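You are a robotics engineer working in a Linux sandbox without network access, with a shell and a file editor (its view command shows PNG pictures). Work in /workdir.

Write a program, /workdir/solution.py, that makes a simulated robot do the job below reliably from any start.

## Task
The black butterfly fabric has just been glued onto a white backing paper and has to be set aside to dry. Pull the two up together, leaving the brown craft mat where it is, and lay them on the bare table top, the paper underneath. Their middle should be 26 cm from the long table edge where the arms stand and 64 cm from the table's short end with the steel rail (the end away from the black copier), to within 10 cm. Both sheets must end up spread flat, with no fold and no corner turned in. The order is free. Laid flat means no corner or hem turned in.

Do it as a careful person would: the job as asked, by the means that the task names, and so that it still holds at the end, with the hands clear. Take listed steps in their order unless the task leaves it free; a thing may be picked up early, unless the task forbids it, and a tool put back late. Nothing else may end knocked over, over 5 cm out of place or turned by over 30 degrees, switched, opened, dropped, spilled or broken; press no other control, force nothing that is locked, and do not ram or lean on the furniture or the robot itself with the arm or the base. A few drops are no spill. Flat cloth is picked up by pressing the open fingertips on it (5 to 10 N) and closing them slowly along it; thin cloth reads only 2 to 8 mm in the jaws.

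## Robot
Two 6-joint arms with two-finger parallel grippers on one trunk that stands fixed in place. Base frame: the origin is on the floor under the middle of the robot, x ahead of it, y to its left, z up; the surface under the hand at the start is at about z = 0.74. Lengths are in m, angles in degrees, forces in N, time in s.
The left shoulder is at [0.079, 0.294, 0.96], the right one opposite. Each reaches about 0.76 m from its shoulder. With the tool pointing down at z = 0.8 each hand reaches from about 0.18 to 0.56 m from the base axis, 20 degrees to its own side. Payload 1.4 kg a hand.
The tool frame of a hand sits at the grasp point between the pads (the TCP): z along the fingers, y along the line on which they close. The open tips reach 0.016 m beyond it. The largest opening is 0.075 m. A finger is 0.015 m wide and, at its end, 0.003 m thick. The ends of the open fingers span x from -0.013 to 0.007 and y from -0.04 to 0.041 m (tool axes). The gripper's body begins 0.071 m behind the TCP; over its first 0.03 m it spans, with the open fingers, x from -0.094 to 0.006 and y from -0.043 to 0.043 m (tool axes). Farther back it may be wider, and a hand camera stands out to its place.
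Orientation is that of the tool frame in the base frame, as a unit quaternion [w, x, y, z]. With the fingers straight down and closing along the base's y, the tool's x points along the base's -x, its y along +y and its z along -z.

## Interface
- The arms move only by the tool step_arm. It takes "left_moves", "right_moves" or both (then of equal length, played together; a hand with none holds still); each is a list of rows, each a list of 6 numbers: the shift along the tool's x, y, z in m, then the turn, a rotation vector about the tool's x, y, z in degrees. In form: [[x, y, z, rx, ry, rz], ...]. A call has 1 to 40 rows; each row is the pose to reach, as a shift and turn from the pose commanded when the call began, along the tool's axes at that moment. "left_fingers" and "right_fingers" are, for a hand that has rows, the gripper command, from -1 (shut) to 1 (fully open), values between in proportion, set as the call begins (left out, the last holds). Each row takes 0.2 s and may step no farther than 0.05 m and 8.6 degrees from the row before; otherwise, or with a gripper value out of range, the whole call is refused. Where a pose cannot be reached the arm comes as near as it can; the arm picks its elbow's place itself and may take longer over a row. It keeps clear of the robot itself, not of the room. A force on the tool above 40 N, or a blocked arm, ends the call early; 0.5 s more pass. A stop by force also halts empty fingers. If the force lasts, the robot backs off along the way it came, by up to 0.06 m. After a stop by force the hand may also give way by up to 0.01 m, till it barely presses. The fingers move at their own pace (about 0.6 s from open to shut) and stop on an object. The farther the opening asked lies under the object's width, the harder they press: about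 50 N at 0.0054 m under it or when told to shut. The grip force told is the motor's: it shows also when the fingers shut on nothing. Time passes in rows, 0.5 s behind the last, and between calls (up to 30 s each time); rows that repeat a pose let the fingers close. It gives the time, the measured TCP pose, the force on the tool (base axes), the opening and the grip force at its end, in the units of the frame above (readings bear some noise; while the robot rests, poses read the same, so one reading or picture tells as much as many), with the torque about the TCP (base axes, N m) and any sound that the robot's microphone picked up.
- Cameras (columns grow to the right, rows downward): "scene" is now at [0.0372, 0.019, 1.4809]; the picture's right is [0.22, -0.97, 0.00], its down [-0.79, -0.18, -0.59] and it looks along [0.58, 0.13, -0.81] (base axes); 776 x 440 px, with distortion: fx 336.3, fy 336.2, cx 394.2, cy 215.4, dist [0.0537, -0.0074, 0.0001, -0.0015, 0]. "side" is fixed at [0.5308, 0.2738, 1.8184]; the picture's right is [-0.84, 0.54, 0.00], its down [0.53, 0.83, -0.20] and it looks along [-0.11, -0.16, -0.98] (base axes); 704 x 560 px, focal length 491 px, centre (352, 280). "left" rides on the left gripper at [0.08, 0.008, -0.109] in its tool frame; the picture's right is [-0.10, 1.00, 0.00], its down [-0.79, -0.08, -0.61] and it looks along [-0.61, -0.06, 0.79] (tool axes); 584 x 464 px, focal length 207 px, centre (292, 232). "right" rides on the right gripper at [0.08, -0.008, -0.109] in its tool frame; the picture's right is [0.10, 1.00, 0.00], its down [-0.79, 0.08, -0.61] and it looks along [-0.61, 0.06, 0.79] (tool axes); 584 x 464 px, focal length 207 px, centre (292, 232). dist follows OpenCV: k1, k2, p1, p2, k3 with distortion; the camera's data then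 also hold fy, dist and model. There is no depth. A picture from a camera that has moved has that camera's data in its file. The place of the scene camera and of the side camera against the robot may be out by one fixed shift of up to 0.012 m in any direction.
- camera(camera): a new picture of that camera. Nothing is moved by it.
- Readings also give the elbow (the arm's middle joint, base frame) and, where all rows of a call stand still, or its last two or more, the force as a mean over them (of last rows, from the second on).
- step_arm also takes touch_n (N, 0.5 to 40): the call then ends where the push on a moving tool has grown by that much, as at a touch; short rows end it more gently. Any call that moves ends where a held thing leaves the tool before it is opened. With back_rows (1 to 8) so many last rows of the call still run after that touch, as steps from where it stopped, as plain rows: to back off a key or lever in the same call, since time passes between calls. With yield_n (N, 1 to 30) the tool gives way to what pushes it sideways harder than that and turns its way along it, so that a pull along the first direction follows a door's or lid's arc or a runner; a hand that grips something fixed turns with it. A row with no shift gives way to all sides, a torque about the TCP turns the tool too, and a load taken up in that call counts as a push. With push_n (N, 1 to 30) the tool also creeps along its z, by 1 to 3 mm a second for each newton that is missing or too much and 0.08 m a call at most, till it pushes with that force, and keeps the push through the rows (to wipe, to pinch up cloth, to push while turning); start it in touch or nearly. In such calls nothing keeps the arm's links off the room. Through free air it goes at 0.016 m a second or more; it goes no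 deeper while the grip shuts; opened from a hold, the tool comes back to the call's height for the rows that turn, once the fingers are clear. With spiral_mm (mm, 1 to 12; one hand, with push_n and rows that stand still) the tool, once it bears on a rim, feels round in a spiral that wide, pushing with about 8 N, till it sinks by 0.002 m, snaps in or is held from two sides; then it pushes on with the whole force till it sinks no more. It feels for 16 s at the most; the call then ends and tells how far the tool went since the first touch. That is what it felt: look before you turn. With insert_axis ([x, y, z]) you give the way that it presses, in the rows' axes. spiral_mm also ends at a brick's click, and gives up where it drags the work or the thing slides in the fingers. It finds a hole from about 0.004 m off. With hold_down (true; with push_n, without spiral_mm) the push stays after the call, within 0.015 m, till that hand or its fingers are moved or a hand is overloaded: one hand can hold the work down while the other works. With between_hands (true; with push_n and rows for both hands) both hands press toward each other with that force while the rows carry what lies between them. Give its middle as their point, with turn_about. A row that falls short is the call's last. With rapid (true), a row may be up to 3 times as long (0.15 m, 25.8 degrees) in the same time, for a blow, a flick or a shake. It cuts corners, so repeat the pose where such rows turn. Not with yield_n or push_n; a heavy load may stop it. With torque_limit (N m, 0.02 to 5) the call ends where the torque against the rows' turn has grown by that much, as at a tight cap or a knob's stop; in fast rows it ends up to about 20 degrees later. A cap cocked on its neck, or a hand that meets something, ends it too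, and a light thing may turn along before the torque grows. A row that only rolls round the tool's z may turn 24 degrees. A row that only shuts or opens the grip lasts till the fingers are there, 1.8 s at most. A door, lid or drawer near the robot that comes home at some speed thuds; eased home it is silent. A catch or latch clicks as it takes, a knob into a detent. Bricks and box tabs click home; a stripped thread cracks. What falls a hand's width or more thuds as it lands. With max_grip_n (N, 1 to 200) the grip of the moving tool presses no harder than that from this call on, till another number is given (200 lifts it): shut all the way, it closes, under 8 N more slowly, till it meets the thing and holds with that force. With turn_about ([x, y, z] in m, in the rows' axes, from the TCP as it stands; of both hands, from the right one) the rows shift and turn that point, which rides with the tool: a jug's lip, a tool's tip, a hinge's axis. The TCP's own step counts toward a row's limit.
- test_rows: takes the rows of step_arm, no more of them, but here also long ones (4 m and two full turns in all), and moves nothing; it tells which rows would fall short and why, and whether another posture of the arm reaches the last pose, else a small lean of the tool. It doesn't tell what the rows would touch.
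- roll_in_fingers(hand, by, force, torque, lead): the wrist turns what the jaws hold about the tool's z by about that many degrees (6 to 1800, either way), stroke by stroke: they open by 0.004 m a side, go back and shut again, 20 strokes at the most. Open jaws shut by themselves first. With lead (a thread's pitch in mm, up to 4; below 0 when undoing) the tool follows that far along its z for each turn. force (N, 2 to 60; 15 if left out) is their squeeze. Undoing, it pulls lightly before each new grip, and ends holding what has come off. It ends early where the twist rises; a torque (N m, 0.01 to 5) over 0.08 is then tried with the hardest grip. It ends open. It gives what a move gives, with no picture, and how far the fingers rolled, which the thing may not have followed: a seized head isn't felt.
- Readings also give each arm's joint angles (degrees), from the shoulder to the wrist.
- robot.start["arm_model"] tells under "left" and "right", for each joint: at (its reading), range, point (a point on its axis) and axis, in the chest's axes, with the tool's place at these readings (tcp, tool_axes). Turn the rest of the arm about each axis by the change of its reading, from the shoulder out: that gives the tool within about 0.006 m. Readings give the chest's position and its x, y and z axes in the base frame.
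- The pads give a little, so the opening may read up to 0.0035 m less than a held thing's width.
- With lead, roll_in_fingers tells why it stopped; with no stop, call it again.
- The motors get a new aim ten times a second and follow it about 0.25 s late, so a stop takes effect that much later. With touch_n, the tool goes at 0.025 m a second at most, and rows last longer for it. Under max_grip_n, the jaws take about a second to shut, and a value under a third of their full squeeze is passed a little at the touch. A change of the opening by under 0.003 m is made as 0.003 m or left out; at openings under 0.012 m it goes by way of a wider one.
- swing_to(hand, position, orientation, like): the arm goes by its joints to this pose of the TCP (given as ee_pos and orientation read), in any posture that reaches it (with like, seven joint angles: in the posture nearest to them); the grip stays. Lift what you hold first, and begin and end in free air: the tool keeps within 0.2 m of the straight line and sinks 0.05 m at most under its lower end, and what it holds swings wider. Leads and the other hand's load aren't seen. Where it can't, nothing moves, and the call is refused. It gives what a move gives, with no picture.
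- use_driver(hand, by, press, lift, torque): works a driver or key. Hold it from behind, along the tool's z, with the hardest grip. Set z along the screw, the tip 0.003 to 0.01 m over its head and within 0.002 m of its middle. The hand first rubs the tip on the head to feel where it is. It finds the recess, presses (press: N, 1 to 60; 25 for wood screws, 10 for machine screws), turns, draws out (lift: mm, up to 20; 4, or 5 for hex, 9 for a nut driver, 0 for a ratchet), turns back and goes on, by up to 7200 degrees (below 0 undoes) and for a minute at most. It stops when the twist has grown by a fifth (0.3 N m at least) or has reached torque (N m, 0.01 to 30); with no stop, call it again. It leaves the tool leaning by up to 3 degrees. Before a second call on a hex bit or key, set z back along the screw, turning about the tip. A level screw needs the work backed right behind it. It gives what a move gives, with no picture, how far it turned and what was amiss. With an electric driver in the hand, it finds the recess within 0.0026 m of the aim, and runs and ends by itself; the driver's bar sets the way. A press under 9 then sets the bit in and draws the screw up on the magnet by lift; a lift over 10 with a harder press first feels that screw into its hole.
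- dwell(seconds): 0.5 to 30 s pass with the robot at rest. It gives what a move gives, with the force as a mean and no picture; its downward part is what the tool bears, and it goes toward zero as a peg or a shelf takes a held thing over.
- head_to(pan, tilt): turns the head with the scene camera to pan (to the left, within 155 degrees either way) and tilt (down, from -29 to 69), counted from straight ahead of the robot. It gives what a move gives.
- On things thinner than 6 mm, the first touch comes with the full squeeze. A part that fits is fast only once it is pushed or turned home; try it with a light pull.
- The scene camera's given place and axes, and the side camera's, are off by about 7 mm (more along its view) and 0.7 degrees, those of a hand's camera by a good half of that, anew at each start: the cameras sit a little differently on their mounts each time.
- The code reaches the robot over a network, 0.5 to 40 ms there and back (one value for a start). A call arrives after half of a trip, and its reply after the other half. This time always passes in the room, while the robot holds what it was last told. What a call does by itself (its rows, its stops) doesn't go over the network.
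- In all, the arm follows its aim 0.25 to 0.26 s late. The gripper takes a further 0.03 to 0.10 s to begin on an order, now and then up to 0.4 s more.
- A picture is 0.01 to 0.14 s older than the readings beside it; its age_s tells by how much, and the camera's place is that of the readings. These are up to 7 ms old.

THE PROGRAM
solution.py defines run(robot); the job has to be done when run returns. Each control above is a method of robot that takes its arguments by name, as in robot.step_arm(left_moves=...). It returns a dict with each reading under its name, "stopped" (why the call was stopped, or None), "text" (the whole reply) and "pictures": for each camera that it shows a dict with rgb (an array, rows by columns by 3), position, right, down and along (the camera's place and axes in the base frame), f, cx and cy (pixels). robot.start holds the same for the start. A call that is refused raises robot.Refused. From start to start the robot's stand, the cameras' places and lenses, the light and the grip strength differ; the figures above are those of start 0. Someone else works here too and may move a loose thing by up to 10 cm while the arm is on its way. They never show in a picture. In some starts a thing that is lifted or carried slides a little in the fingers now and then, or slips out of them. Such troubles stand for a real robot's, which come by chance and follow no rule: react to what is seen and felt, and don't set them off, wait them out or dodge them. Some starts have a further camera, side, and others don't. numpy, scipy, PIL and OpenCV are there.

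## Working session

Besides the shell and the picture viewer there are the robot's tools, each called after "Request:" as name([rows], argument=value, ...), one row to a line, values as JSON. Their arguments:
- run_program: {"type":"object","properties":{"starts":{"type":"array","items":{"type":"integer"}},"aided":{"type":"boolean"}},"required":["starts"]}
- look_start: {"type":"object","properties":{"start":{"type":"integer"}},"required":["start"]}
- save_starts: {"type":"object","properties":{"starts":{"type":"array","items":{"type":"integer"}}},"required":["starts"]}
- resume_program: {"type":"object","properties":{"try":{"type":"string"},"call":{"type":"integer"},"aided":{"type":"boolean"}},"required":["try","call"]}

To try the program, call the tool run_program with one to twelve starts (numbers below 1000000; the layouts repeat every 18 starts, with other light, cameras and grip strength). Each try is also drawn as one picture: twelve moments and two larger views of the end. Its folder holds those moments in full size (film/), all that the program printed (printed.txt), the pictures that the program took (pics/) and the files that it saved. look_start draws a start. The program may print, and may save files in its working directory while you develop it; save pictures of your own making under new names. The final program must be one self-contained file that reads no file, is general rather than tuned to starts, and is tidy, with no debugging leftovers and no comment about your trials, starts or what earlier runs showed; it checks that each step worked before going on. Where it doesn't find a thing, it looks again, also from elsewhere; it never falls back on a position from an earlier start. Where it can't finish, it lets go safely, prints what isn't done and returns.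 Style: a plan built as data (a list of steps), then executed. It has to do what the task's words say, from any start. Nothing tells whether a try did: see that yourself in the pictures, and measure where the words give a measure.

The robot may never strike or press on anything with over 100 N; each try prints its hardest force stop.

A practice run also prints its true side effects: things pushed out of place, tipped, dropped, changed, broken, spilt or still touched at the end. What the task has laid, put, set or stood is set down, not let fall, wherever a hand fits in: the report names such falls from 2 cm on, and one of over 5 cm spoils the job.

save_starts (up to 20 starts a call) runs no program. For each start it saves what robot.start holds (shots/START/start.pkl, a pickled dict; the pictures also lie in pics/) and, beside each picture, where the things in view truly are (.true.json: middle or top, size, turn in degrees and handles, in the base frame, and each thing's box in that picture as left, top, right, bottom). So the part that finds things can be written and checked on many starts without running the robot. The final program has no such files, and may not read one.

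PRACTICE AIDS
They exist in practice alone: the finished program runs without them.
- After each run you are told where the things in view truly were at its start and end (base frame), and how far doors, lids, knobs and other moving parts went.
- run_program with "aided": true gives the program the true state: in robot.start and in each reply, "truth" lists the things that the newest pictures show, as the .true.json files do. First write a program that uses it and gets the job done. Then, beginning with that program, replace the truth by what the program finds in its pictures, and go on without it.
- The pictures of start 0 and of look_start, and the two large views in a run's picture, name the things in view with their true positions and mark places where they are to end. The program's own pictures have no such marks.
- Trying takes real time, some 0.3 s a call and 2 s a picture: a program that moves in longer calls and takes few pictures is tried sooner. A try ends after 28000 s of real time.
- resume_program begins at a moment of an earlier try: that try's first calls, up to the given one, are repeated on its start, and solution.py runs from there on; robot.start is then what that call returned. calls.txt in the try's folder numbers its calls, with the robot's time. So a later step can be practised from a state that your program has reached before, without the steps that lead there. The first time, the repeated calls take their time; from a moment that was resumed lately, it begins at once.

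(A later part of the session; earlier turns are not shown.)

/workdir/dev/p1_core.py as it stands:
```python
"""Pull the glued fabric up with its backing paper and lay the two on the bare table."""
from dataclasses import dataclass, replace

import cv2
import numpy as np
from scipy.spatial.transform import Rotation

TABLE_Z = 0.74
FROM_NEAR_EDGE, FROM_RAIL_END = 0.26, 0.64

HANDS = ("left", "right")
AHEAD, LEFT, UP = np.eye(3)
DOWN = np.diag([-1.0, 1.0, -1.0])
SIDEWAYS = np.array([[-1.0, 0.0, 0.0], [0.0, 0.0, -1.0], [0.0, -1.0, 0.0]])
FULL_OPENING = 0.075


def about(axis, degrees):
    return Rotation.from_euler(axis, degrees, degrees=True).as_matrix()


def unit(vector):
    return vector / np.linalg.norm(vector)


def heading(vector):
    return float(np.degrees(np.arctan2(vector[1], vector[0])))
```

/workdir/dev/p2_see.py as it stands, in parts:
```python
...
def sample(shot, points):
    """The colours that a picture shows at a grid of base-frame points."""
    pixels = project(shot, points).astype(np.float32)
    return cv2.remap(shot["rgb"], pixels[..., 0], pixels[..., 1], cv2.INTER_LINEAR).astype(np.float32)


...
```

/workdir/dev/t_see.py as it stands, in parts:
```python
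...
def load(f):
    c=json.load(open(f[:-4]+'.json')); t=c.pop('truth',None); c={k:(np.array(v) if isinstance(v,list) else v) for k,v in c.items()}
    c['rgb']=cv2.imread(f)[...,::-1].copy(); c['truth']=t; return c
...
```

Request:
run_program(starts=[0,1,2,3,4,5,7,8], aided=true)

```text
start 0: the program ran to its end; ended at 40 s after 32 calls; force stops 0; side effects: none; picture: runs/015_start0/film.png
truly, at the start (base frame, m): backing paper middle [0.41, -0.216, 0.74], its own corners [[0.567, -0.042, 0.74], [0.253, -0.042, 0.74], [0.253, -0.39, 0.74], [0.567, -0.39, 0.74]], 100% lying open; craft table gluing end top [0.51, 0.26, 0.74], turned 180.0 degrees; butterfly fabric middle [0.41, -0.213, 0.741], its own corners [[0.567, -0.042, 0.741], [0.253, -0.042, 0.741], [0.253, -0.384, 0.741], [0.567, -0.384, 0.741]], 100% lying open; craft mat middle [0.438, -0.205, 0.74], its own corners [[0.623, 0.048, 0.74], [0.245, 0.042, 0.74], [0.253, -0.458, 0.74], [0.631, -0.452, 0.74]], 100% lying open
truly, at the end (base frame, m): backing paper middle [0.43, -0.045, 0.741], its own corners [[0.606, 0.108, 0.74], [0.296, 0.146, 0.74], [0.253, -0.199, 0.74], [0.564, -0.237, 0.74]], 100% lying open; craft table gluing end top [0.51, 0.26, 0.74], turned 180.0 degrees; butterfly fabric middle [0.43, -0.043, 0.741], its own corners [[0.606, 0.108, 0.741], [0.296, 0.146, 0.741], [0.253, -0.193, 0.741], [0.565, -0.231, 0.741]], 100% lying open; long acrylic block middle [0.31, -0.649, 0.746], turned -166.0 degrees; plastic spoon middle [0.412, -0.591, 0.746], turned 23.0 degrees; lace daisy middle [0.382, -0.65, 0.75], turned to 0.0 degrees (shut -100.0, open 100.0); lace daisy middle [0.395, -0.634, 0.75], turned to 0.0 degrees (shut -100.0, open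 100.0); lace daisy middle [0.372, -0.668, 0.75], turned to 0.0 degrees (shut -100.0, open 100.0); lace daisy middle [0.366, -0.688, 0.75], turned to -0.0 degrees (shut -100.0, open 100.0); lace daisy middle [0.363, -0.708, 0.75], turned to -0.0 degrees (shut -100.0, open 100.0); square acrylic block middle [0.448, -0.586, 0.744], turned -153.0 degrees; lace daisy middle [0.362, -0.729, 0.75], turned to -0.0 degrees (shut -100.0, open 100.0); dabbing sponge middle [0.316, -0.771, 0.749]; lace daisy middle [0.363, -0.75, 0.75], turned to -0.0 degrees (shut -100.0, open 100.0); craft stick middle [0.454, -0.684, 0.741], turned 118.0 degrees; measuring spoon middle [0.535, -0.567, 0.747], turned -39.0 degrees
truly, parts that move: lace daisy turns from -100 (shut) to 100 (open) degrees: 0 at the start, 0 to 0 on the way, 0 at the end; lace daisy turns from -100 (shut) to 100 (open) degrees: 0 at the start, 0 to 0 on the way, 0 at the end; lace daisy turns from -100 (shut) to 100 (open) degrees: -0 at the start, -0 to -0 on the way, -0 at the end; lace daisy turns from -100 (shut) to 100 (open) degrees: 0 at the start, 0 to 0 on the way, 0 at the end; lace daisy turns from -100 (shut) to 100 (open) degrees: 0 at the start, 0 to 0 on the way, 0 at the end; lace daisy turns from -100 (shut) to 100 (open) degrees: -0 at the start, -0 to -0 on the way, -0 at the end; lace daisy turns from -100 (shut) to 100 (open) degrees: -0 at the start, -0 to -0 on the way, -0 at the end; lace daisy turns from -100 (shut) to 100 (open) degrees: -0 at the start, -0 to -0 on the way, -0 at the end
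raise_hump the edge did not arch

start 1: the program ran to its end; ended at 58 s after 48 calls; force stops 0; side effects: none; picture: runs/015_start1/film.png
truly, at the start (base frame, m): backing paper middle [0.46, -0.266, 0.74], its own corners [[0.617, -0.092, 0.74], [0.303, -0.092, 0.74], [0.303, -0.44, 0.74], [0.617, -0.44, 0.74]], 100% lying open; craft table gluing end top [0.56, 0.21, 0.74], turned 180.0 degrees; butterfly fabric middle [0.46, -0.263, 0.741], its own corners [[0.617, -0.092, 0.741], [0.303, -0.092, 0.741], [0.303, -0.434, 0.741], [0.617, -0.434, 0.741]], 100% lying open; craft mat middle [0.488, -0.255, 0.74], its own corners [[0.673, -0.002, 0.74], [0.295, -0.008, 0.74], [0.303, -0.508, 0.74], [0.681, -0.502, 0.74]], 100% lying open
truly, at the end (base frame, m): backing paper middle [0.511, 0.239, 0.741], its own corners [[0.642, 0.433, 0.74], [0.332, 0.391, 0.74], [0.378, 0.046, 0.74], [0.689, 0.088, 0.74]], 100% lying open; craft table gluing end top [0.56, 0.21, 0.74], turned 180.0 degrees; butterfly fabric middle [0.51, 0.242, 0.741], its own corners [[0.642, 0.433, 0.741], [0.332, 0.391, 0.741], [0.377, 0.052, 0.741], [0.689, 0.094, 0.741]], 100% lying open; long acrylic block middle [0.36, -0.699, 0.746], turned -166.0 degrees; plastic spoon middle [0.462, -0.641, 0.746], turned 23.0 degrees; lace daisy middle [0.432, -0.7, 0.75], turned to 0.0 degrees (shut -100.0, open 100.0); lace daisy middle [0.445, -0.684, 0.75], turned to 0.0 degrees (shut -100.0, open 100.0); lace daisy middle [0.422, -0.718, 0.75], turned to 0.0 degrees (shut -100.0, open 100.0); lace daisy middle [0.416, -0.738, 0.75], turned to -0.0 degrees (shut -100.0, open 100.0); square acrylic block middle [0.498, -0.636, 0.744], turned -153.0 degrees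; lace daisy middle [0.413, -0.758, 0.75], turned to -0.0 degrees (shut -100.0, open 100.0); lace daisy middle [0.412, -0.779, 0.75], turned to -0.0 degrees (shut -100.0, open 100.0); dabbing sponge middle [0.366, -0.821, 0.749]; lace daisy middle [0.413, -0.8, 0.75], turned to -0.0 degrees (shut -100.0, open 100.0)
truly, parts that move: lace daisy turns from -100 (shut) to 100 (open) degrees: 0 at the start, 0 to 0 on the way, 0 at the end; lace daisy turns from -100 (shut) to 100 (open) degrees: 0 at the start, 0 to 0 on the way, 0 at the end; lace daisy turns from -100 (shut) to 100 (open) degrees: 0 at the start, 0 to 0 on the way, 0 at the end; lace daisy turns from -100 (shut) to 100 (open) degrees: -0 at the start, -0 to -0 on the way, -0 at the end; lace daisy turns from -100 (shut) to 100 (open) degrees: 0 at the start, 0 to 0 on the way, 0 at the end; lace daisy turns from -100 (shut) to 100 (open) degrees: -0 at the start, -0 to -0 on the way, -0 at the end; lace daisy turns from -100 (shut) to 100 (open) degrees: -0 at the start, -0 to -0 on the way, -0 at the end; lace daisy turns from -100 (shut) to 100 (open) degrees: -0 at the start, -0 to -0 on the way, -0 at the end

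start 2: the program ran to its end; ended at 65 s after 51 calls; force stops 0; side effects: none; picture: runs/015_start2/film.png
truly, at the start (base frame, m): backing paper middle [0.46, -0.216, 0.74], its own corners [[0.617, -0.042, 0.74], [0.303, -0.042, 0.74], [0.303, -0.39, 0.74], [0.617, -0.39, 0.74]], 100% lying open; craft table gluing end top [0.56, 0.26, 0.74], turned 180.0 degrees; butterfly fabric middle [0.46, -0.213, 0.741], its own corners [[0.617, -0.042, 0.741], [0.303, -0.042, 0.741], [0.303, -0.384, 0.741], [0.617, -0.384, 0.741]], 100% lying open; craft mat middle [0.488, -0.205, 0.74], its own corners [[0.673, 0.048, 0.74], [0.295, 0.042, 0.74], [0.303, -0.458, 0.74], [0.681, -0.452, 0.74]], 100% lying open
truly, at the end (base frame, m): backing paper middle [0.56, 0.259, 0.741], its own corners [[0.682, 0.459, 0.744], [0.375, 0.402, 0.742], [0.438, 0.059, 0.74], [0.747, 0.117, 0.74]], 100% lying open; craft table gluing end top [0.56, 0.26, 0.74], turned 180.0 degrees; butterfly fabric middle [0.56, 0.262, 0.741], its own corners [[0.682, 0.459, 0.745], [0.375, 0.402, 0.742], [0.437, 0.065, 0.741], [0.746, 0.123, 0.741]], 100% lying open; long acrylic block middle [0.36, -0.649, 0.746], turned -166.0 degrees; plastic spoon middle [0.462, -0.591, 0.746], turned 23.0 degrees; lace daisy middle [0.432, -0.65, 0.75], turned to 0.0 degrees (shut -100.0, open 100.0); lace daisy middle [0.422, -0.668, 0.75], turned to 0.0 degrees (shut -100.0, open 100.0); lace daisy middle [0.445, -0.634, 0.75], turned to 0.0 degrees (shut -100.0, open 100.0); lace daisy middle [0.416, -0.688, 0.75], turned to -0.0 degrees (shut -100.0, open 100.0); lace daisy middle [0.413, -0.708, 0.75], turned to -0.0 degrees (shut -100.0, open 100.0); lace daisy middle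 [0.412, -0.729, 0.75], turned to -0.0 degrees (shut -100.0, open 100.0); square acrylic block middle [0.498, -0.586, 0.744], turned -153.0 degrees; dabbing sponge middle [0.366, -0.771, 0.749]; lace daisy middle [0.413, -0.75, 0.75], turned to -0.0 degrees (shut -100.0, open 100.0); stop button middle [0.358, -0.892, 0.907], slid to -0.0 (shut 0.0, open 0.002); craft stick middle [0.504, -0.684, 0.741], turned 118.0 degrees
truly, parts that move: reset button slides from 0 (shut) to 2 (open) mm: -0 at the start, -0 to -0 on the way, -0 at the end; copy button slides from 0 (shut) to 2 (open) mm: -0 at the start, -0 to -0 on the way, -0 at the end; lace daisy turns from -100 (shut) to 100 (open) degrees: 0 at the start, 0 to 0 on the way, 0 at the end; lace daisy turns from -100 (shut) to 100 (open) degrees: 0 at the start, 0 to 0 on the way, 0 at the end; lace daisy turns from -100 (shut) to 100 (open) degrees: 0 at the start, 0 to 0 on the way, 0 at the end; lace daisy turns from -100 (shut) to 100 (open) degrees: -0 at the start, -0 to -0 on the way, -0 at the end; lace daisy turns from -100 (shut) to 100 (open) degrees: -0 at the start, -0 to -0 on the way, -0 at the end; lace daisy turns from -100 (shut) to 100 (open) degrees: -0 at the start, -0 to -0 on the way, -0 at the end

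start 3: the program ran to its end; ended at 60 s after 49 calls; force stops 0; side effects: none; picture: runs/015_start3/film.png
truly, at the start (base frame, m): backing paper middle [0.41, -0.216, 0.74], its own corners [[0.567, -0.042, 0.74], [0.253, -0.042, 0.74], [0.253, -0.39, 0.74], [0.567, -0.39, 0.74]], 100% lying open; craft table gluing end top [0.51, 0.26, 0.74], turned -180.0 degrees; butterfly fabric middle [0.41, -0.213, 0.741], its own corners [[0.567, -0.042, 0.741], [0.253, -0.042, 0.741], [0.253, -0.384, 0.741], [0.567, -0.384, 0.741]], 100% lying open; craft mat middle [0.438, -0.205, 0.74], its own corners [[0.623, 0.048, 0.74], [0.245, 0.042, 0.74], [0.253, -0.458, 0.74], [0.631, -0.452, 0.74]], 100% lying open
truly, at the end (base frame, m): backing paper middle [0.524, 0.276, 0.741], its own corners [[0.668, 0.461, 0.742], [0.355, 0.439, 0.74], [0.379, 0.092, 0.74], [0.692, 0.114, 0.74]], 100% lying open; craft table gluing end top [0.51, 0.26, 0.74], turned -180.0 degrees; butterfly fabric middle [0.523, 0.279, 0.741], its own corners [[0.668, 0.461, 0.743], [0.355, 0.439, 0.741], [0.379, 0.098, 0.741], [0.692, 0.12, 0.741]], 100% lying open; long acrylic block middle [0.31, -0.649, 0.746], turned -166.0 degrees; plastic spoon middle [0.412, -0.59, 0.746], turned 23.0 degrees; lace daisy middle [0.382, -0.65, 0.75], turned to 0.0 degrees (shut -100.0, open 100.0); lace daisy middle [0.396, -0.634, 0.75], turned to 0.0 degrees (shut -100.0, open 100.0); lace daisy middle [0.372, -0.668, 0.75], turned to 0.0 degrees (shut -100.0, open 100.0); lace daisy middle [0.366, -0.688, 0.75], turned to -0.0 degrees (shut -100.0, open 100.0); lace daisy middle [0.363, -0.708, 0.75], turned to -0.0 degrees (shut -100.0, open 100.0); square acrylic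 block middle [0.448, -0.586, 0.744], turned -153.0 degrees; lace daisy middle [0.362, -0.729, 0.75], turned to -0.0 degrees (shut -100.0, open 100.0); dabbing sponge middle [0.316, -0.771, 0.749]; lace daisy middle [0.363, -0.749, 0.75], turned to -0.0 degrees (shut -100.0, open 100.0); craft stick middle [0.454, -0.684, 0.741], turned 118.0 degrees; measuring spoon middle [0.535, -0.567, 0.747], turned -39.0 degrees
truly, parts that move: lace daisy turns from -100 (shut) to 100 (open) degrees: -0 at the start, -0 to -0 on the way, -0 at the end; lace daisy turns from -100 (shut) to 100 (open) degrees: -0 at the start, -0 to -0 on the way, -0 at the end; lace daisy turns from -100 (shut) to 100 (open) degrees: -0 at the start, -0 to -0 on the way, -0 at the end; lace daisy turns from -100 (shut) to 100 (open) degrees: 0 at the start, 0 to 0 on the way, 0 at the end; lace daisy turns from -100 (shut) to 100 (open) degrees: 0 at the start, 0 to 0 on the way, 0 at the end; lace daisy turns from -100 (shut) to 100 (open) degrees: 0 at the start, 0 to 0 on the way, 0 at the end; lace daisy turns from -100 (shut) to 100 (open) degrees: 0 at the start, 0 to 0 on the way, 0 at the end; lace daisy turns from -100 (shut) to 100 (open) degrees: -0 at the start, -0 to -0 on the way, -0 at the end

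start 4: the program ran to its end; ended at 63 s after 50 calls; force stops 0; side effects: none; picture: runs/015_start4/film.png
truly, at the start (base frame, m): backing paper middle [0.46, -0.266, 0.74], its own corners [[0.617, -0.092, 0.74], [0.303, -0.092, 0.74], [0.303, -0.44, 0.74], [0.617, -0.44, 0.74]], 100% lying open; craft table gluing end top [0.56, 0.21, 0.74], turned 180.0 degrees; butterfly fabric middle [0.46, -0.263, 0.741], its own corners [[0.617, -0.092, 0.741], [0.303, -0.092, 0.741], [0.303, -0.434, 0.741], [0.617, -0.434, 0.741]], 100% lying open; craft mat middle [0.488, -0.255, 0.74], its own corners [[0.673, -0.002, 0.74], [0.295, -0.008, 0.74], [0.303, -0.508, 0.74], [0.681, -0.502, 0.74]], 100% lying open
truly, at the end (base frame, m): backing paper middle [0.538, 0.217, 0.74], its own corners [[0.688, 0.397, 0.74], [0.375, 0.385, 0.74], [0.387, 0.038, 0.74], [0.701, 0.049, 0.74]], 100% lying open; craft table gluing end top [0.56, 0.21, 0.74], turned 180.0 degrees; butterfly fabric middle [0.538, 0.22, 0.741], its own corners [[0.688, 0.397, 0.741], [0.375, 0.385, 0.741], [0.387, 0.043, 0.741], [0.701, 0.055, 0.741]], 100% lying open; long acrylic block middle [0.36, -0.699, 0.746], turned -166.0 degrees; plastic spoon middle [0.462, -0.641, 0.746], turned 23.0 degrees; lace daisy middle [0.432, -0.7, 0.75], turned to 0.0 degrees (shut -100.0, open 100.0); lace daisy middle [0.445, -0.684, 0.75], turned to 0.0 degrees (shut -100.0, open 100.0); lace daisy middle [0.422, -0.718, 0.75], turned to 0.0 degrees (shut -100.0, open 100.0); lace daisy middle [0.416, -0.738, 0.75], turned to -0.0 degrees (shut -100.0, open 100.0); square acrylic block middle [0.498, -0.636, 0.744], turned -153.0 degrees; lace daisy middle [0.413, -0.758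, 0.75], turned to -0.0 degrees (shut -100.0, open 100.0); lace daisy middle [0.412, -0.779, 0.75], turned to -0.0 degrees (shut -100.0, open 100.0); dabbing sponge middle [0.366, -0.821, 0.749]
truly, parts that move: lace daisy turns from -100 (shut) to 100 (open) degrees: 0 at the start, 0 to 0 on the way, 0 at the end; lace daisy turns from -100 (shut) to 100 (open) degrees: 0 at the start, 0 to 0 on the way, 0 at the end; lace daisy turns from -100 (shut) to 100 (open) degrees: 0 at the start, 0 to 0 on the way, 0 at the end; lace daisy turns from -100 (shut) to 100 (open) degrees: -0 at the start, -0 to -0 on the way, -0 at the end; lace daisy turns from -100 (shut) to 100 (open) degrees: -0 at the start, -0 to -0 on the way, -0 at the end; lace daisy turns from -100 (shut) to 100 (open) degrees: -0 at the start, -0 to -0 on the way, -0 at the end; lace daisy turns from -100 (shut) to 100 (open) degrees: 0 at the start, 0 to 0 on the way, 0 at the end; lace daisy turns from -100 (shut) to 100 (open) degrees: 0 at the start, 0 to 0 on the way, 0 at the end

start 5: the program ran to its end; ended at 68 s after 57 calls; force stops 0; side effects: none; picture: runs/015_start5/film.png
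truly, at the start (base frame, m): backing paper middle [0.46, -0.216, 0.74], its own corners [[0.617, -0.042, 0.74], [0.303, -0.042, 0.74], [0.303, -0.39, 0.74], [0.617, -0.39, 0.74]], 100% lying open; craft table gluing end top [0.56, 0.26, 0.74], turned 180.0 degrees; butterfly fabric middle [0.46, -0.213, 0.741], its own corners [[0.617, -0.042, 0.741], [0.303, -0.042, 0.741], [0.303, -0.384, 0.741], [0.617, -0.384, 0.741]], 100% lying open; craft mat middle [0.488, -0.205, 0.74], its own corners [[0.673, 0.048, 0.74], [0.295, 0.042, 0.74], [0.303, -0.458, 0.74], [0.681, -0.452, 0.74]], 100% lying open
truly, at the end (base frame, m): backing paper middle [0.556, 0.269, 0.741], its own corners [[0.698, 0.454, 0.74], [0.387, 0.43, 0.744], [0.412, 0.084, 0.74], [0.725, 0.107, 0.74]], 100% lying open; craft table gluing end top [0.56, 0.26, 0.74], turned 180.0 degrees; butterfly fabric middle [0.555, 0.271, 0.742], its own corners [[0.698, 0.454, 0.741], [0.387, 0.43, 0.745], [0.412, 0.089, 0.741], [0.725, 0.113, 0.741]], 100% lying open; long acrylic block middle [0.36, -0.649, 0.746], turned -166.0 degrees; plastic spoon middle [0.462, -0.591, 0.746], turned 23.0 degrees; lace daisy middle [0.432, -0.65, 0.75], turned to 0.0 degrees (shut -100.0, open 100.0); lace daisy middle [0.422, -0.668, 0.75], turned to 0.0 degrees (shut -100.0, open 100.0); lace daisy middle [0.445, -0.634, 0.75], turned to 0.0 degrees (shut -100.0, open 100.0); lace daisy middle [0.416, -0.688, 0.75], turned to -0.0 degrees (shut -100.0, open 100.0); lace daisy middle [0.413, -0.708, 0.75], turned to -0.0 degrees (shut -100.0, open 100.0); lace daisy middle [0.412, -0.729, 0.75], turned to -0.0 degrees (shut -100.0, open 100.0); dabbing sponge middle [0.366, -0.771, 0.749]; square acrylic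 block middle [0.498, -0.586, 0.744], turned -153.0 degrees; lace daisy middle [0.413, -0.75, 0.75], turned to -0.0 degrees (shut -100.0, open 100.0); stop button middle [0.358, -0.892, 0.907], slid to -0.0 (shut 0.0, open 0.002); copy button middle [0.397, -0.883, 0.902], slid to -0.0 (shut 0.0, open 0.002)
truly, parts that move: lace daisy turns from -100 (shut) to 100 (open) degrees: 0 at the start, 0 to 0 on the way, 0 at the end; lace daisy turns from -100 (shut) to 100 (open) degrees: 0 at the start, 0 to 0 on the way, 0 at the end; lace daisy turns from -100 (shut) to 100 (open) degrees: 0 at the start, 0 to 0 on the way, 0 at the end; lace daisy turns from -100 (shut) to 100 (open) degrees: -0 at the start, -0 to -0 on the way, -0 at the end; lace daisy turns from -100 (shut) to 100 (open) degrees: -0 at the start, -0 to -0 on the way, -0 at the end; lace daisy turns from -100 (shut) to 100 (open) degrees: -0 at the start, -0 to -0 on the way, -0 at the end; lace daisy turns from -100 (shut) to 100 (open) degrees: -0 at the start, -0 to -0 on the way, -0 at the end; lace daisy turns from -100 (shut) to 100 (open) degrees: -0 at the start, -0 to -0 on the way, -0 at the end

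start 7: the program ran to its end; ended at 59 s after 49 calls; force stops 0; side effects: none; picture: runs/015_start7/film.png
truly, at the start (base frame, m): backing paper middle [0.46, -0.266, 0.74], its own corners [[0.617, -0.092, 0.74], [0.303, -0.092, 0.74], [0.303, -0.44, 0.74], [0.617, -0.44, 0.74]], 100% lying open; craft table gluing end top [0.56, 0.21, 0.74], turned 180.0 degrees; butterfly fabric middle [0.46, -0.263, 0.741], its own corners [[0.617, -0.092, 0.741], [0.303, -0.092, 0.741], [0.303, -0.434, 0.741], [0.617, -0.434, 0.741]], 100% lying open; craft mat middle [0.488, -0.255, 0.74], its own corners [[0.673, -0.002, 0.74], [0.295, -0.008, 0.74], [0.303, -0.508, 0.74], [0.681, -0.502, 0.74]], 100% lying open
truly, at the end (base frame, m): backing paper middle [0.539, 0.226, 0.743], its own corners [[0.664, 0.421, 0.745], [0.36, 0.374, 0.758], [0.41, 0.031, 0.74], [0.72, 0.078, 0.74]], 100% lying open; craft table gluing end top [0.56, 0.21, 0.74], turned 180.0 degrees; butterfly fabric middle [0.538, 0.229, 0.744], its own corners [[0.664, 0.421, 0.746], [0.36, 0.374, 0.758], [0.409, 0.037, 0.741], [0.719, 0.084, 0.741]], 100% lying open; long acrylic block middle [0.36, -0.699, 0.746], turned -166.0 degrees; plastic spoon middle [0.462, -0.641, 0.746], turned 23.0 degrees; lace daisy middle [0.432, -0.7, 0.75], turned to 0.0 degrees (shut -100.0, open 100.0); lace daisy middle [0.445, -0.684, 0.75], turned to 0.0 degrees (shut -100.0, open 100.0); lace daisy middle [0.422, -0.718, 0.75], turned to 0.0 degrees (shut -100.0, open 100.0); lace daisy middle [0.416, -0.738, 0.75], turned to -0.0 degrees (shut -100.0, open 100.0); square acrylic block middle [0.498, -0.636, 0.744], turned -153.0 degrees; lace daisy middle [0.413, -0.758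, 0.75], turned to -0.0 degrees (shut -100.0, open 100.0); lace daisy middle [0.412, -0.779, 0.75], turned to -0.0 degrees (shut -100.0, open 100.0); dabbing sponge middle [0.366, -0.821, 0.749]
truly, parts that move: lace daisy turns from -100 (shut) to 100 (open) degrees: 0 at the start, 0 to 0 on the way, 0 at the end; lace daisy turns from -100 (shut) to 100 (open) degrees: 0 at the start, 0 to 0 on the way, 0 at the end; lace daisy turns from -100 (shut) to 100 (open) degrees: 0 at the start, 0 to 0 on the way, 0 at the end; lace daisy turns from -100 (shut) to 100 (open) degrees: -0 at the start, -0 to -0 on the way, -0 at the end; lace daisy turns from -100 (shut) to 100 (open) degrees: -0 at the start, -0 to -0 on the way, -0 at the end; lace daisy turns from -100 (shut) to 100 (open) degrees: -0 at the start, -0 to -0 on the way, -0 at the end; lace daisy turns from -100 (shut) to 100 (open) degrees: -0 at the start, -0 to -0 on the way, -0 at the end; lace daisy turns from -100 (shut) to 100 (open) degrees: 0 at the start, 0 to 0 on the way, 0 at the end

start 8: the program ran to its end; ended at 61 s after 48 calls; force stops 0; side effects: none; picture: runs/015_start8/film.png
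truly, at the start (base frame, m): backing paper middle [0.46, -0.216, 0.74], its own corners [[0.617, -0.042, 0.74], [0.303, -0.042, 0.74], [0.303, -0.39, 0.74], [0.617, -0.39, 0.74]], 100% lying open; craft table gluing end top [0.56, 0.26, 0.74], turned 180.0 degrees; butterfly fabric middle [0.46, -0.213, 0.741], its own corners [[0.617, -0.042, 0.741], [0.303, -0.042, 0.741], [0.303, -0.384, 0.741], [0.617, -0.384, 0.741]], 100% lying open; craft mat middle [0.488, -0.205, 0.74], its own corners [[0.673, 0.048, 0.74], [0.295, 0.042, 0.74], [0.303, -0.458, 0.74], [0.681, -0.452, 0.74]], 100% lying open
truly, at the end (base frame, m): backing paper middle [0.536, 0.271, 0.74], its own corners [[0.687, 0.45, 0.74], [0.373, 0.439, 0.74], [0.386, 0.091, 0.74], [0.7, 0.103, 0.74]], 100% lying open; craft table gluing end top [0.56, 0.26, 0.74], turned 180.0 degrees; butterfly fabric middle [0.536, 0.274, 0.741], its own corners [[0.687, 0.45, 0.741], [0.373, 0.439, 0.741], [0.386, 0.097, 0.741], [0.7, 0.109, 0.741]], 100% lying open; long acrylic block middle [0.36, -0.649, 0.746], turned -166.0 degrees; plastic spoon middle [0.462, -0.591, 0.746], turned 23.0 degrees; lace daisy middle [0.432, -0.65, 0.75], turned to 0.0 degrees (shut -100.0, open 100.0); lace daisy middle [0.445, -0.634, 0.75], turned to 0.0 degrees (shut -100.0, open 100.0); lace daisy middle [0.422, -0.668, 0.75], turned to 0.0 degrees (shut -100.0, open 100.0); lace daisy middle [0.416, -0.688, 0.75], turned to -0.0 degrees (shut -100.0, open 100.0); lace daisy middle [0.413, -0.708, 0.75], turned to -0.0 degrees (shut -100.0, open 100.0); square acrylic block middle [0.498, -0.586, 0.744], turned -153.0 degrees; lace daisy middle [0.412, -0.729, 0.75], turned to -0.0 degrees (shut -100.0, open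 100.0); dabbing sponge middle [0.366, -0.771, 0.749]; lace daisy middle [0.413, -0.75, 0.75], turned to -0.0 degrees (shut -100.0, open 100.0); craft stick middle [0.504, -0.684, 0.741], turned 118.0 degrees
truly, parts that move: lace daisy turns from -100 (shut) to 100 (open) degrees: -0 at the start, -0 to -0 on the way, -0 at the end; lace daisy turns from -100 (shut) to 100 (open) degrees: 0 at the start, 0 to 0 on the way, 0 at the end; lace daisy turns from -100 (shut) to 100 (open) degrees: 0 at the start, 0 to 0 on the way, 0 at the end; lace daisy turns from -100 (shut) to 100 (open) degrees: 0 at the start, 0 to 0 on the way, 0 at the end; lace daisy turns from -100 (shut) to 100 (open) degrees: -0 at the start, -0 to -0 on the way, -0 at the end; lace daisy turns from -100 (shut) to 100 (open) degrees: -0 at the start, -0 to -0 on the way, -0 at the end; lace daisy turns from -100 (shut) to 100 (open) degrees: -0 at the start, -0 to -0 on the way, -0 at the end; lace daisy turns from -100 (shut) to 100 (open) degrees: -0 at the start, -0 to -0 on the way, -0 at the end
```

```bash
cd /workdir && cat > dev/summ.py <<'E'
import sys,glob,re,numpy as np
for d in sorted(glob.glob(f'/workdir/runs/{sys.argv[1]}_start*'),key=lambda d:int(d.split('start')[1])):
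    if len(sys.argv)>2 and d.split('start')[1] not in sys.argv[2:]: continue
    out=[]
    for l in open(d+'/log.txt'):
        if l.startswith('start'): out.append(l.strip())
        elif l.startswith('  T'):
            t=l.split()[1]; C=np.array(eval(re.search(r'\[\[.*\]\]',l).group(0))); top=round((float(l.split('top')[1].split()[0])-.74)*1000)
            n=t[4:].rsplit('_',1)[0].replace('after-','^')
            if n.startswith(('survey','bring')): continue
            e=C[0]-C[1]; m=(C[0]+C[1])/2
            out.append(f"{n[:6]}:{top}"+(f"[{round((C[0,2]-.74)*1000)},{round((C[1,2]-.74)*1000)}]" if C[:2,2].max()>0.7415 else '')+(f"@({C.mean(0)[0]:.3f},{C.mean(0)[1]:.3f},{np.degrees(np.arctan2(e[1],e[0])):.0f})" if n[:4] in('^set','set_','chec','^lay','^pul','sett') else ''))
        elif 'see_hump' in l: out.append('<h%.0f>'%(1000*float(l.split(' h ')[1].split()[0])))
        elif l.startswith('SETBACK'): out.append('!!'+l.strip()[8:])
        elif l.startswith('grip_edge') and ' L ' in l: w=l.split('w=')[1].split()[0]; out+=['w='+w] if float(w)<0.01 else []
    print(d.split('/')[-1],' '.join(out))
E
python dev/summ.py 015; grep -E "^(set_hands|raise|  > see)" runs/015_start0/log.txt | cut -c1-330
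```

```text
015_start0 start 0 TOP 0.36 set_ha:0@(0.423,-0.065,-5) set_ha:0@(0.423,-0.065,-5) ^set_h:0@(0.427,-0.048,-8) raise_:12 <h1> raise_:16 <h2> !!raise_hump the edge did not arch check:10@(0.430,-0.045,-7)
015_start1 start 1 TOP 0.2 set_ha:0@(0.491,-0.123,5) set_ha:0@(0.491,-0.123,5) ^set_h:2@(0.498,-0.116,4) raise_:14 <h15> slip_f:15 <h17> ^slip_:25[16,24] w=0.0017 ^grip_:37[25,37] ^pull_:190[186,189]@(0.401,-0.066,-4) ^lay_d:84[84,39]@(0.519,0.216,-3) check:6@(0.510,0.240,8)
015_start2 start 2 TOP 0.36 set_ha:0@(0.478,-0.063,0) set_ha:0@(0.478,-0.063,0) ^set_h:1@(0.481,-0.055,-1) raise_:12 <h9> raise_:15 <h12> slip_f:15 <h13> ^slip_:17 w=0.0016 ^grip_:35[17,35] ^pull_:371[357,369]@(0.440,0.095,-1) ^lay_d:62[36,0]@(0.565,0.267,8) check:11[4,2]@(0.560,0.259,11)
015_start3 start 3 TOP 0.2 set_ha:0@(0.430,-0.064,1) set_ha:0@(0.430,-0.064,1) ^set_h:1@(0.438,-0.051,2) raise_:12 <h12> slip_f:12 <h12> ^slip_:14 w=0.0017 ^grip_:31[18,26] ^pull_:199[183,198]@(0.431,0.003,6) ^lay_d:68[60,44]@(0.524,0.279,2) check:10[2,0]@(0.524,0.277,4)
015_start4 start 4 TOP 0.36 set_ha:0@(0.470,-0.103,1) set_ha:0@(0.470,-0.103,1) ^set_h:0@(0.483,-0.090,1) raise_:11 <h11> slip_f:11 <h12> ^slip_:13 w=0.0016 ^grip_:29[21,20] ^pull_:370[370,364]@(0.433,0.059,1) ^lay_d:53[50,33]@(0.538,0.214,1) check:7@(0.538,0.217,2)
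015_start5 start 5 TOP 0.2 set_ha:0@(0.478,-0.063,-1) set_ha:0@(0.478,-0.063,-1) ^set_h:0@(0.481,-0.049,-3) raise_:11 <h7> raise_:16 <h11> slip_f:16 <h11> ^slip_:16 w=0.0016 ^grip_:39[9,39] ^pull_:208[175,208]@(0.445,-0.008,6) ^lay_d:72[61,54]@(0.559,0.271,1) check:15[0,4]@(0.555,0.269,4)
015_start7 start 7 TOP 0.2 set_ha:0@(0.480,-0.112,3) set_ha:0@(0.480,-0.112,3) ^set_h:1@(0.486,-0.100,2) raise_:11 <h12> slip_f:11 <h12> ^slip_:72[0,72] w=0.0016 ^grip_:32[12,30] ^pull_:218[185,218]@(0.447,-0.072,3) ^lay_d:78[51,78]@(0.553,0.200,6) check:28[5,18]@(0.538,0.226,9)
015_start8 start 8 TOP 0.36 set_ha:0@(0.474,-0.062,-3) set_ha:0@(0.474,-0.062,-3) ^set_h:1@(0.484,-0.052,-3) raise_:12 <h12> slip_f:12 <h12> ^slip_:14 w=0.0018 ^grip_:33[13,33] ^pull_:374[370,356]@(0.435,0.098,-7) ^lay_d:62[53,47]@(0.538,0.273,0) check:4@(0.536,0.271,2)
set_hands_down t=21.6 L p=[0.4121,0.2002,0.8629] aim-p=[-0.004,-0.0,-0.01] z=[0.27,-0.85,-0.45] F=[1.5,-0.7,1.6] M=[0.09,0.0,0.03] w=0.04 toe=[0.4122,0.1965,0.8345] R p=[0.3971,-0.2149,0.8698] aim-p=[-0.0,0.002,0.0] z=[0.0,-0.0,-1.0] F=[-4.3,-0.2,-1.2] M=[0.05,-0.03,-0.07] w=0.075 
set_hands_down t=23.6 L p=[0.4265,0.1597,0.8147] aim-p=[0.001,0.0,-0.001] z=[0.27,-0.86,-0.43] F=[-3.5,0.7,2.6] M=[0.03,0.0,0.01] w=0.04 toe=[0.426,0.155,0.7864] R p=[0.4283,0.0545,0.8082] aim-p=[-0.001,0.001,-0.008] z=[0.06,0.49,-0.87] F=[1.3,0.9,0.6] M=[-0.14,0.03,-0.13] w=0.075 
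set_hands_down t=25.0 L p=[0.4231,0.1588,0.7805] aim-p=[0.005,0.001,0.002] z=[0.26,-0.86,-0.44] F=[-1.4,0.3,3.1] M=[-0.05,0.08,-0.03] w=0.04 toe=[0.4221,0.1544,0.7522] R p=[0.431,0.0588,0.7705] aim-p=[-0.003,-0.003,-0.001] z=[0.05,0.5,-0.86] F=[1.7,0.6,0.9] M=[-0.08,0.01,-0.06] w=0.075 
set_hands_down t=27.2 L p=[0.4262,0.1607,0.771] aim-p=[0.001,-0.001,-0.023] z=[0.25,-0.9,-0.37] F=[-5.7,5.3,10.9] M=[0.17,-0.03,-0.06] w=0.0395 toe=[0.4252,0.1539,0.7434] R p=[0.4339,0.0699,0.7597] aim-p=[-0.017,-0.033,-0.049] z=[0.06,0.61,-0.79] F=[1.8,-0.8,14.8] M=[-0.08,0.57,0.15] w=0.075 
set_hands_down t=28.0 L p=[0.4256,0.1602,0.7736] aim-p=[0.001,0.001,-0.001] z=[0.24,-0.9,-0.36] F=[0.4,0.0,0.4] M=[-0.05,-0.03,-0.01] w=0.04 toe=[0.4244,0.1532,0.7458] 
set_hands_down t=29.1 R p=[0.4347,0.069,0.7588] aim-p=[-0.017,-0.032,-0.048] z=[0.04,0.62,-0.79] F=[-3.5,-3.7,13.4] M=[0.03,0.36,0.04] w=0.075 
set_hands_down t=30.2 R p=[0.439,0.0708,0.7586] aim-p=[-0.022,-0.034,-0.048] z=[0.04,0.62,-0.79] F=[-5.1,-4.1,13.1] M=[-0.02,-0.02,-0.09] w=0.075 
raise_hump t=31.7 R p=[0.4395,0.0712,0.7587] aim-p=[-0.022,-0.034,-0.048] z=[0.04,0.62,-0.79] F=[-2.8,-1.6,12.3] M=[-0.04,0.13,-0.07] w=0.0654 
  > see_hump crest [0.4292 0.1225 0.7434] h 0.0013548051948051934 toe [0.4245 0.1532 0.7455] right [0.4395 0.0712 0.7587] shift [0. 0. 0.]
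raise_hump t=33.2 R p=[0.4397,0.0717,0.7588] aim-p=[-0.022,-0.035,-0.048] z=[0.04,0.62,-0.79] F=[-3.0,-3.3,12.6] M=[0.0,0.13,-0.03] w=0.0608 
  > see_hump crest [0.4521 0.0428 0.7434] h 0.0020952397812097363 toe [0.4245 0.1532 0.7455] right [0.4397 0.0717 0.7588] shift [0. 0. 0.]
raise_hump t=35.3 L p=[0.4264,0.1601,0.7736] aim-p=[-0.001,0.0,-0.0] z=[0.25,-0.9,-0.36] F=[0.4,0.4,1.3] M=[-0.01,0.01,-0.01] w=0.04 toe=[0.4253,0.1531,0.7458] R p=[0.4411,0.076,0.7635] aim-p=[-0.001,-0.004,-0.005] z=[0.04,0.63,-0.78] F=[-2.1,-1.4,1.0] M=[0.02,0.0,0.01] w=0.0637 
raise_hump t=36.4 L p=[0.4259,0.1601,0.8461] aim-p=[-0.0,0.0,0.007] z=[0.24,-0.9,-0.36] F=[4.7,0.7,-3.4] M=[0.0,-0.04,-0.03] w=0.04 toe=[0.4244,0.1531,0.8184] R p=[0.4378,0.0721,0.8265] aim-p=[0.002,-0.0,0.012] z=[0.02,0.61,-0.79] F=[1.8,1.8,-2.2] M=[0.06,-0.06,-0.03] w=0.0637 
```

```bash
cd /workdir && cat > dev/grid2.py <<'E'
import sys,glob
from PIL import Image, ImageDraw
import numpy as np
run=sys.argv[1]; starts=sys.argv[2].split(','); tags=sys.argv[3].split(','); box=tuple(map(int,sys.argv[4].split(','))); W=int(sys.argv[5]); cam=sys.argv[6] if len(sys.argv)>6 else 'left'
rot=cam=='left'
H=int(W*((box[3]-box[1])/(box[2]-box[0]))**(-1 if rot else 1))
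M=Image.new('RGB',(len(tags)*W,len(starts)*H))
for r,s in enumerate(starts):
    for c,t in enumerate(tags):
        t,_,i=t.partition(':')
        f=sorted(glob.glob(f'runs/{run}_start{s}/x??_{t}*_{cam}.png'))
        if not f: continue
        im=Image.open(f[min(int(i or -1),len(f)-1)]).convert('RGB').crop(box)
        if rot: im=im.transpose(Image.ROTATE_270)
        im=Image.fromarray((255*(np.array(im.resize((W,H),Image.LANCZOS))/255.)**0.7).astype(np.uint8))
        ImageDraw.Draw(im).text((4,4),f'{s} {t}',fill=(255,0,255)); M.paste(im,(c*W,r*H))
M.save('/tmp/m.png')
E
python dev/grid2.py 015 0,1,5,7 after-set,raise:0,slip,after-slip 220,110,400,350 360
```

```text
(no output)
```

View /tmp/m.png

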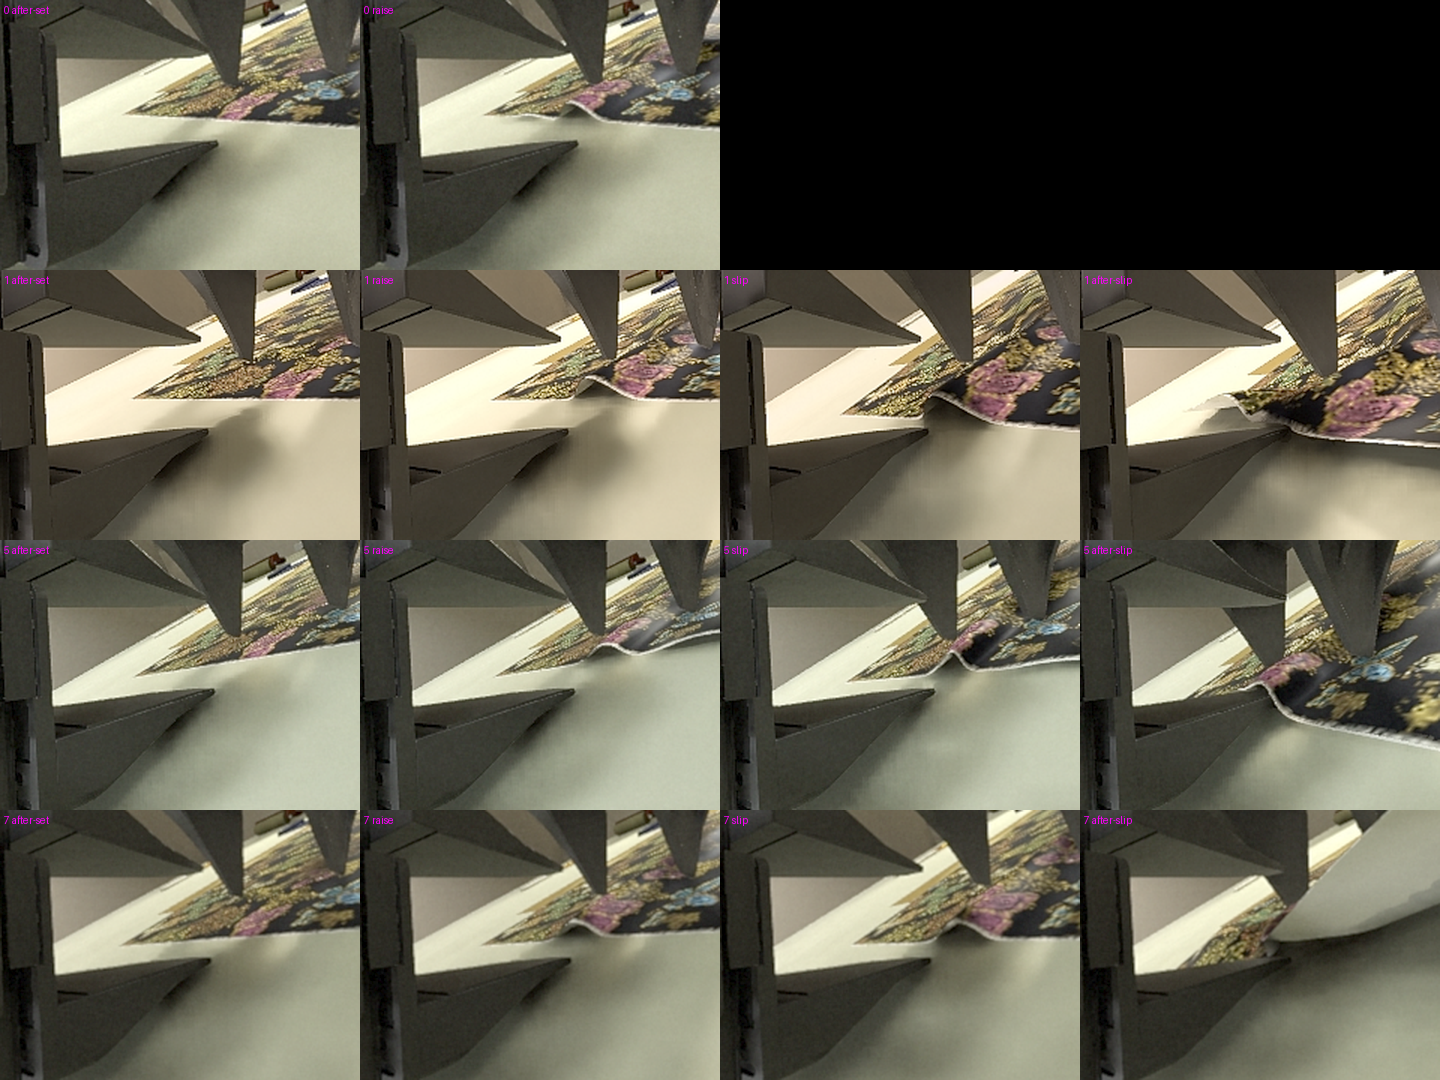

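```bash
cd /workdir && for s in 1 7 5 2 3 4 8; do echo == $s; grep -E "^(slip|  > see)" runs/015_start$s/log.txt | python -c "
import sys,re,numpy as np
for l in sys.stdin:
    if 'see_hump' in l:
        v=[np.array(m.split(),float) for m in re.findall(r'\[([^\]]*)\]',l)]; c=v[0]; print('  crest',c,'crest-right x %.0f'%((c-v[2])[0]*1000),'y %.0f'%((c-v[2])[1]*1000),'shift',v[3])
    else: print('    toe-crest',((np.array(eval(l.split('toe=')[1].split()[0]))-c)*1000).round().tolist(),'z',l.split('z=')[1].split()[0],'F',l.split('F=')[1].split()[0])
"; done
```

```text
== 1
  crest [0.5143 0.0523 0.7439] crest-right x 6 y 51 shift [0. 0. 0.]
    toe-crest [-18.0, 33.0, 2.0] z [0.4,-0.81,-0.43] F [2.7,3.2,-0.3]
    toe-crest [-6.0, 11.0, 4.0] z [0.43,-0.79,-0.44] F [-2.8,1.3,3.0]
  crest [0.5166 0.0533 0.7439] crest-right x 8 y 52 shift [0. 0. 0.]
    toe-crest [-5.0, 8.0, 3.0] z [0.42,-0.8,-0.43] F [-4.8,3.4,6.1]
    toe-crest [0.0, 2.0, 3.0] z [0.43,-0.79,-0.43] F [-5.5,6.4,8.7]
    toe-crest [9.0, -10.0, 3.0] z [0.43,-0.79,-0.43] F [-3.5,10.6,8.9]
    toe-crest [9.0, -14.0, 4.0] z [0.44,-0.79,-0.42] F [0.9,10.6,7.7]
== 7
  crest [0.4985 0.0674 0.7382] crest-right x 6 y 63 shift [0.     0.0027 0.0085]
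    toe-crest [-24.0, 27.0, 1.0] z [0.34,-0.83,-0.43] F [-2.7,0.3,0.0]
    toe-crest [-2.0, 21.0, 2.0] z [0.41,-0.79,-0.45] F [-2.1,1.2,2.0]
  crest [0.4957 0.0679 0.7382] crest-right x 3 y 63 shift [0.     0.0027 0.0085]
    toe-crest [-1.0, 6.0, 2.0] z [0.4,-0.8,-0.44] F [-2.8,1.8,3.5]
    toe-crest [-0.0, 1.0, 2.0] z [0.4,-0.81,-0.43] F [-2.8,3.2,4.3]
    toe-crest [3.0, -10.0, 2.0] z [0.4,-0.81,-0.44] F [-3.1,6.9,6.1]
    toe-crest [-2.0, -21.0, 2.0] z [0.38,-0.82,-0.43] F [-0.1,3.9,3.8]
== 5
  crest [0.4943 0.1149 0.7367] crest-right x 0 y 40 shift [0.     0.0028 0.0055]
  crest [0.4891 0.1173 0.7367] crest-right x -6 y 42 shift [0.     0.0028 0.0055]
    toe-crest [-8.0, 36.0, 1.0] z [0.32,-0.84,-0.44] F [1.3,1.6,0.4]
    toe-crest [-5.0, 21.0, 1.0] z [0.33,-0.84,-0.44] F [0.8,5.9,2.3]
  crest [0.4882 0.1159 0.7367] crest-right x -7 y 41 shift [0.     0.0028 0.0055]
    toe-crest [-7.0, 2.0, 1.0] z [0.31,-0.84,-0.44] F [0.5,2.3,0.2]
    toe-crest [-6.0, -1.0, 1.0] z [0.32,-0.84,-0.44] F [-2.1,3.9,6.7]
    toe-crest [-2.0, -11.0, 1.0] z [0.33,-0.84,-0.43] F [-3.5,4.8,6.3]
    toe-crest [-1.0, -15.0, 1.0] z [0.32,-0.84,-0.44] F [-2.6,4.9,5.2]
== 2
  crest [0.498  0.1072 0.7368] crest-right x 6 y 43 shift [ 0.     -0.0009 -0.004 ]
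  crest [0.5001 0.1097 0.7368] crest-right x 7 y 44 shift [ 0.     -0.0009 -0.004 ]
    toe-crest [-11.0, 32.0, 2.0] z [0.34,-0.83,-0.44] F [-1.0,1.5,0.0]
    toe-crest [-10.0, 15.0, 2.0] z [0.34,-0.83,-0.45] F [-4.6,-0.1,1.2]
  crest [0.4977 0.1115 0.7368] crest-right x 5 y 46 shift [ 0.     -0.0009 -0.004 ]
    toe-crest [-3.0, 7.0, 1.0] z [0.35,-0.83,-0.43] F [-0.8,1.5,3.9]
    toe-crest [-1.0, 3.0, 2.0] z [0.36,-0.83,-0.43] F [-1.2,4.4,6.2]
    toe-crest [1.0, -10.0, 1.0] z [0.37,-0.82,-0.43] F [-4.2,6.4,6.7]
    toe-crest [-1.0, -16.0, 1.0] z [0.35,-0.83,-0.44] F [-0.5,6.3,5.4]
== 3
  crest [0.4501 0.1208 0.7362] crest-right x -3 y 48 shift [0.     0.0011 0.007 ]
    toe-crest [-11.0, 34.0, 2.0] z [0.37,-0.82,-0.44] F [2.1,2.9,-2.3]
    toe-crest [-10.0, 13.0, 1.0] z [0.36,-0.82,-0.44] F [-1.2,0.6,1.7]
  crest [0.4492 0.1206 0.7362] crest-right x -3 y 47 shift [0.     0.0011 0.007 ]
    toe-crest [-6.0, 8.0, 1.0] z [0.37,-0.82,-0.44] F [-1.9,1.9,3.8]
    toe-crest [-2.0, -1.0, 1.0] z [0.38,-0.82,-0.43] F [-4.2,4.4,6.7]
    toe-crest [2.0, -13.0, 1.0] z [0.38,-0.82,-0.43] F [-3.3,5.9,5.9]
    toe-crest [2.0, -17.0, 1.0] z [0.38,-0.82,-0.43] F [0.4,6.4,5.1]
== 4
  crest [0.4973 0.0834 0.7299] crest-right x 7 y 56 shift [0.     0.0014 0.003 ]
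    toe-crest [-20.0, 30.0, 1.0] z [0.35,-0.83,-0.43] F [-2.3,0.3,-0.2]
    toe-crest [-4.0, 16.0, 2.0] z [0.38,-0.81,-0.45] F [-2.6,0.6,2.3]
  crest [0.4998 0.0818 0.7299] crest-right x 9 y 55 shift [0.     0.0014 0.003 ]
    toe-crest [-6.0, 7.0, 1.0] z [0.37,-0.82,-0.44] F [-4.5,2.8,5.8]
    toe-crest [-3.0, -3.0, 1.0] z [0.37,-0.82,-0.43] F [-0.8,3.2,3.2]
    toe-crest [0.0, -11.0, 0.0] z [0.38,-0.82,-0.43] F [-3.6,6.1,5.8]
    toe-crest [-0.0, -13.0, 0.0] z [0.38,-0.82,-0.44] F [-1.4,4.6,3.9]
== 8
  crest [0.5018 0.1131 0.7381] crest-right x 17 y 45 shift [0.     0.0007 0.0035]
    toe-crest [-6.0, 30.0, 6.0] z [0.31,-0.84,-0.44] F [-3.6,0.2,1.1]
    toe-crest [-9.0, 22.0, 1.0] z [0.3,-0.84,-0.44] F [-2.4,1.7,3.6]
  crest [0.5019 0.1158 0.7381] crest-right x 17 y 48 shift [0.     0.0007 0.0035]
    toe-crest [-5.0, 4.0, 1.0] z [0.3,-0.85,-0.44] F [-2.7,1.1,3.7]
    toe-crest [-4.0, 2.0, 1.0] z [0.31,-0.85,-0.44] F [-4.1,4.6,6.0]
    toe-crest [2.0, -11.0, 1.0] z [0.32,-0.84,-0.43] F [-2.0,6.8,5.7]
    toe-crest [1.0, -13.0, 1.0] z [0.32,-0.84,-0.43] F [-1.0,4.4,4.4]
```

```bash
cd /workdir && python - <<'E'
import sys,glob; sys.path.insert(0,'dev')
exec(open('dev/t_see.py').read().split("if __name__")[0])
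from PIL import Image
def pose(c,h):
    w,x,y,z=c[h+'_orientation']; return np.array(c[h+'_ee_pos']),Rotation.from_quat([x,y,z,w]).as_matrix()
ims=[]
for s,tag,cam,h,sgn in ((3,'set_hands_down','scene','left',-1),(3,'after-slip','left','right',-1),(3,'after-slip','left','right',1),(8,'after-slip','left','right',1)):
    c=load(sorted(glob.glob(f'runs/015_start{s}/x*_{tag}*_{cam}.png'))[-1]); p,R=pose(c,h); w=c[h+'_grip_width']
    x,z=np.arange(-0.07,0.04,0.00033),np.arange(0.045,-0.065,-0.00033)
    P=np.stack(np.broadcast_arrays(x[None,:],sgn*w/2,z[:,None]),-1)
    im=(255*(sample(c,p+P@R.T)/255)**0.6).astype(np.uint8)
    for xx in (-0.013,0.007): cv2.circle(im,(int((xx+0.07)/0.00033),int((0.045-0.016)/0.00033)),2,(255,0,0),-1)
    ims.append(im)
Image.fromarray(np.hstack(ims)).save('/tmp/m.png')
E
```

```text
(no output)
```

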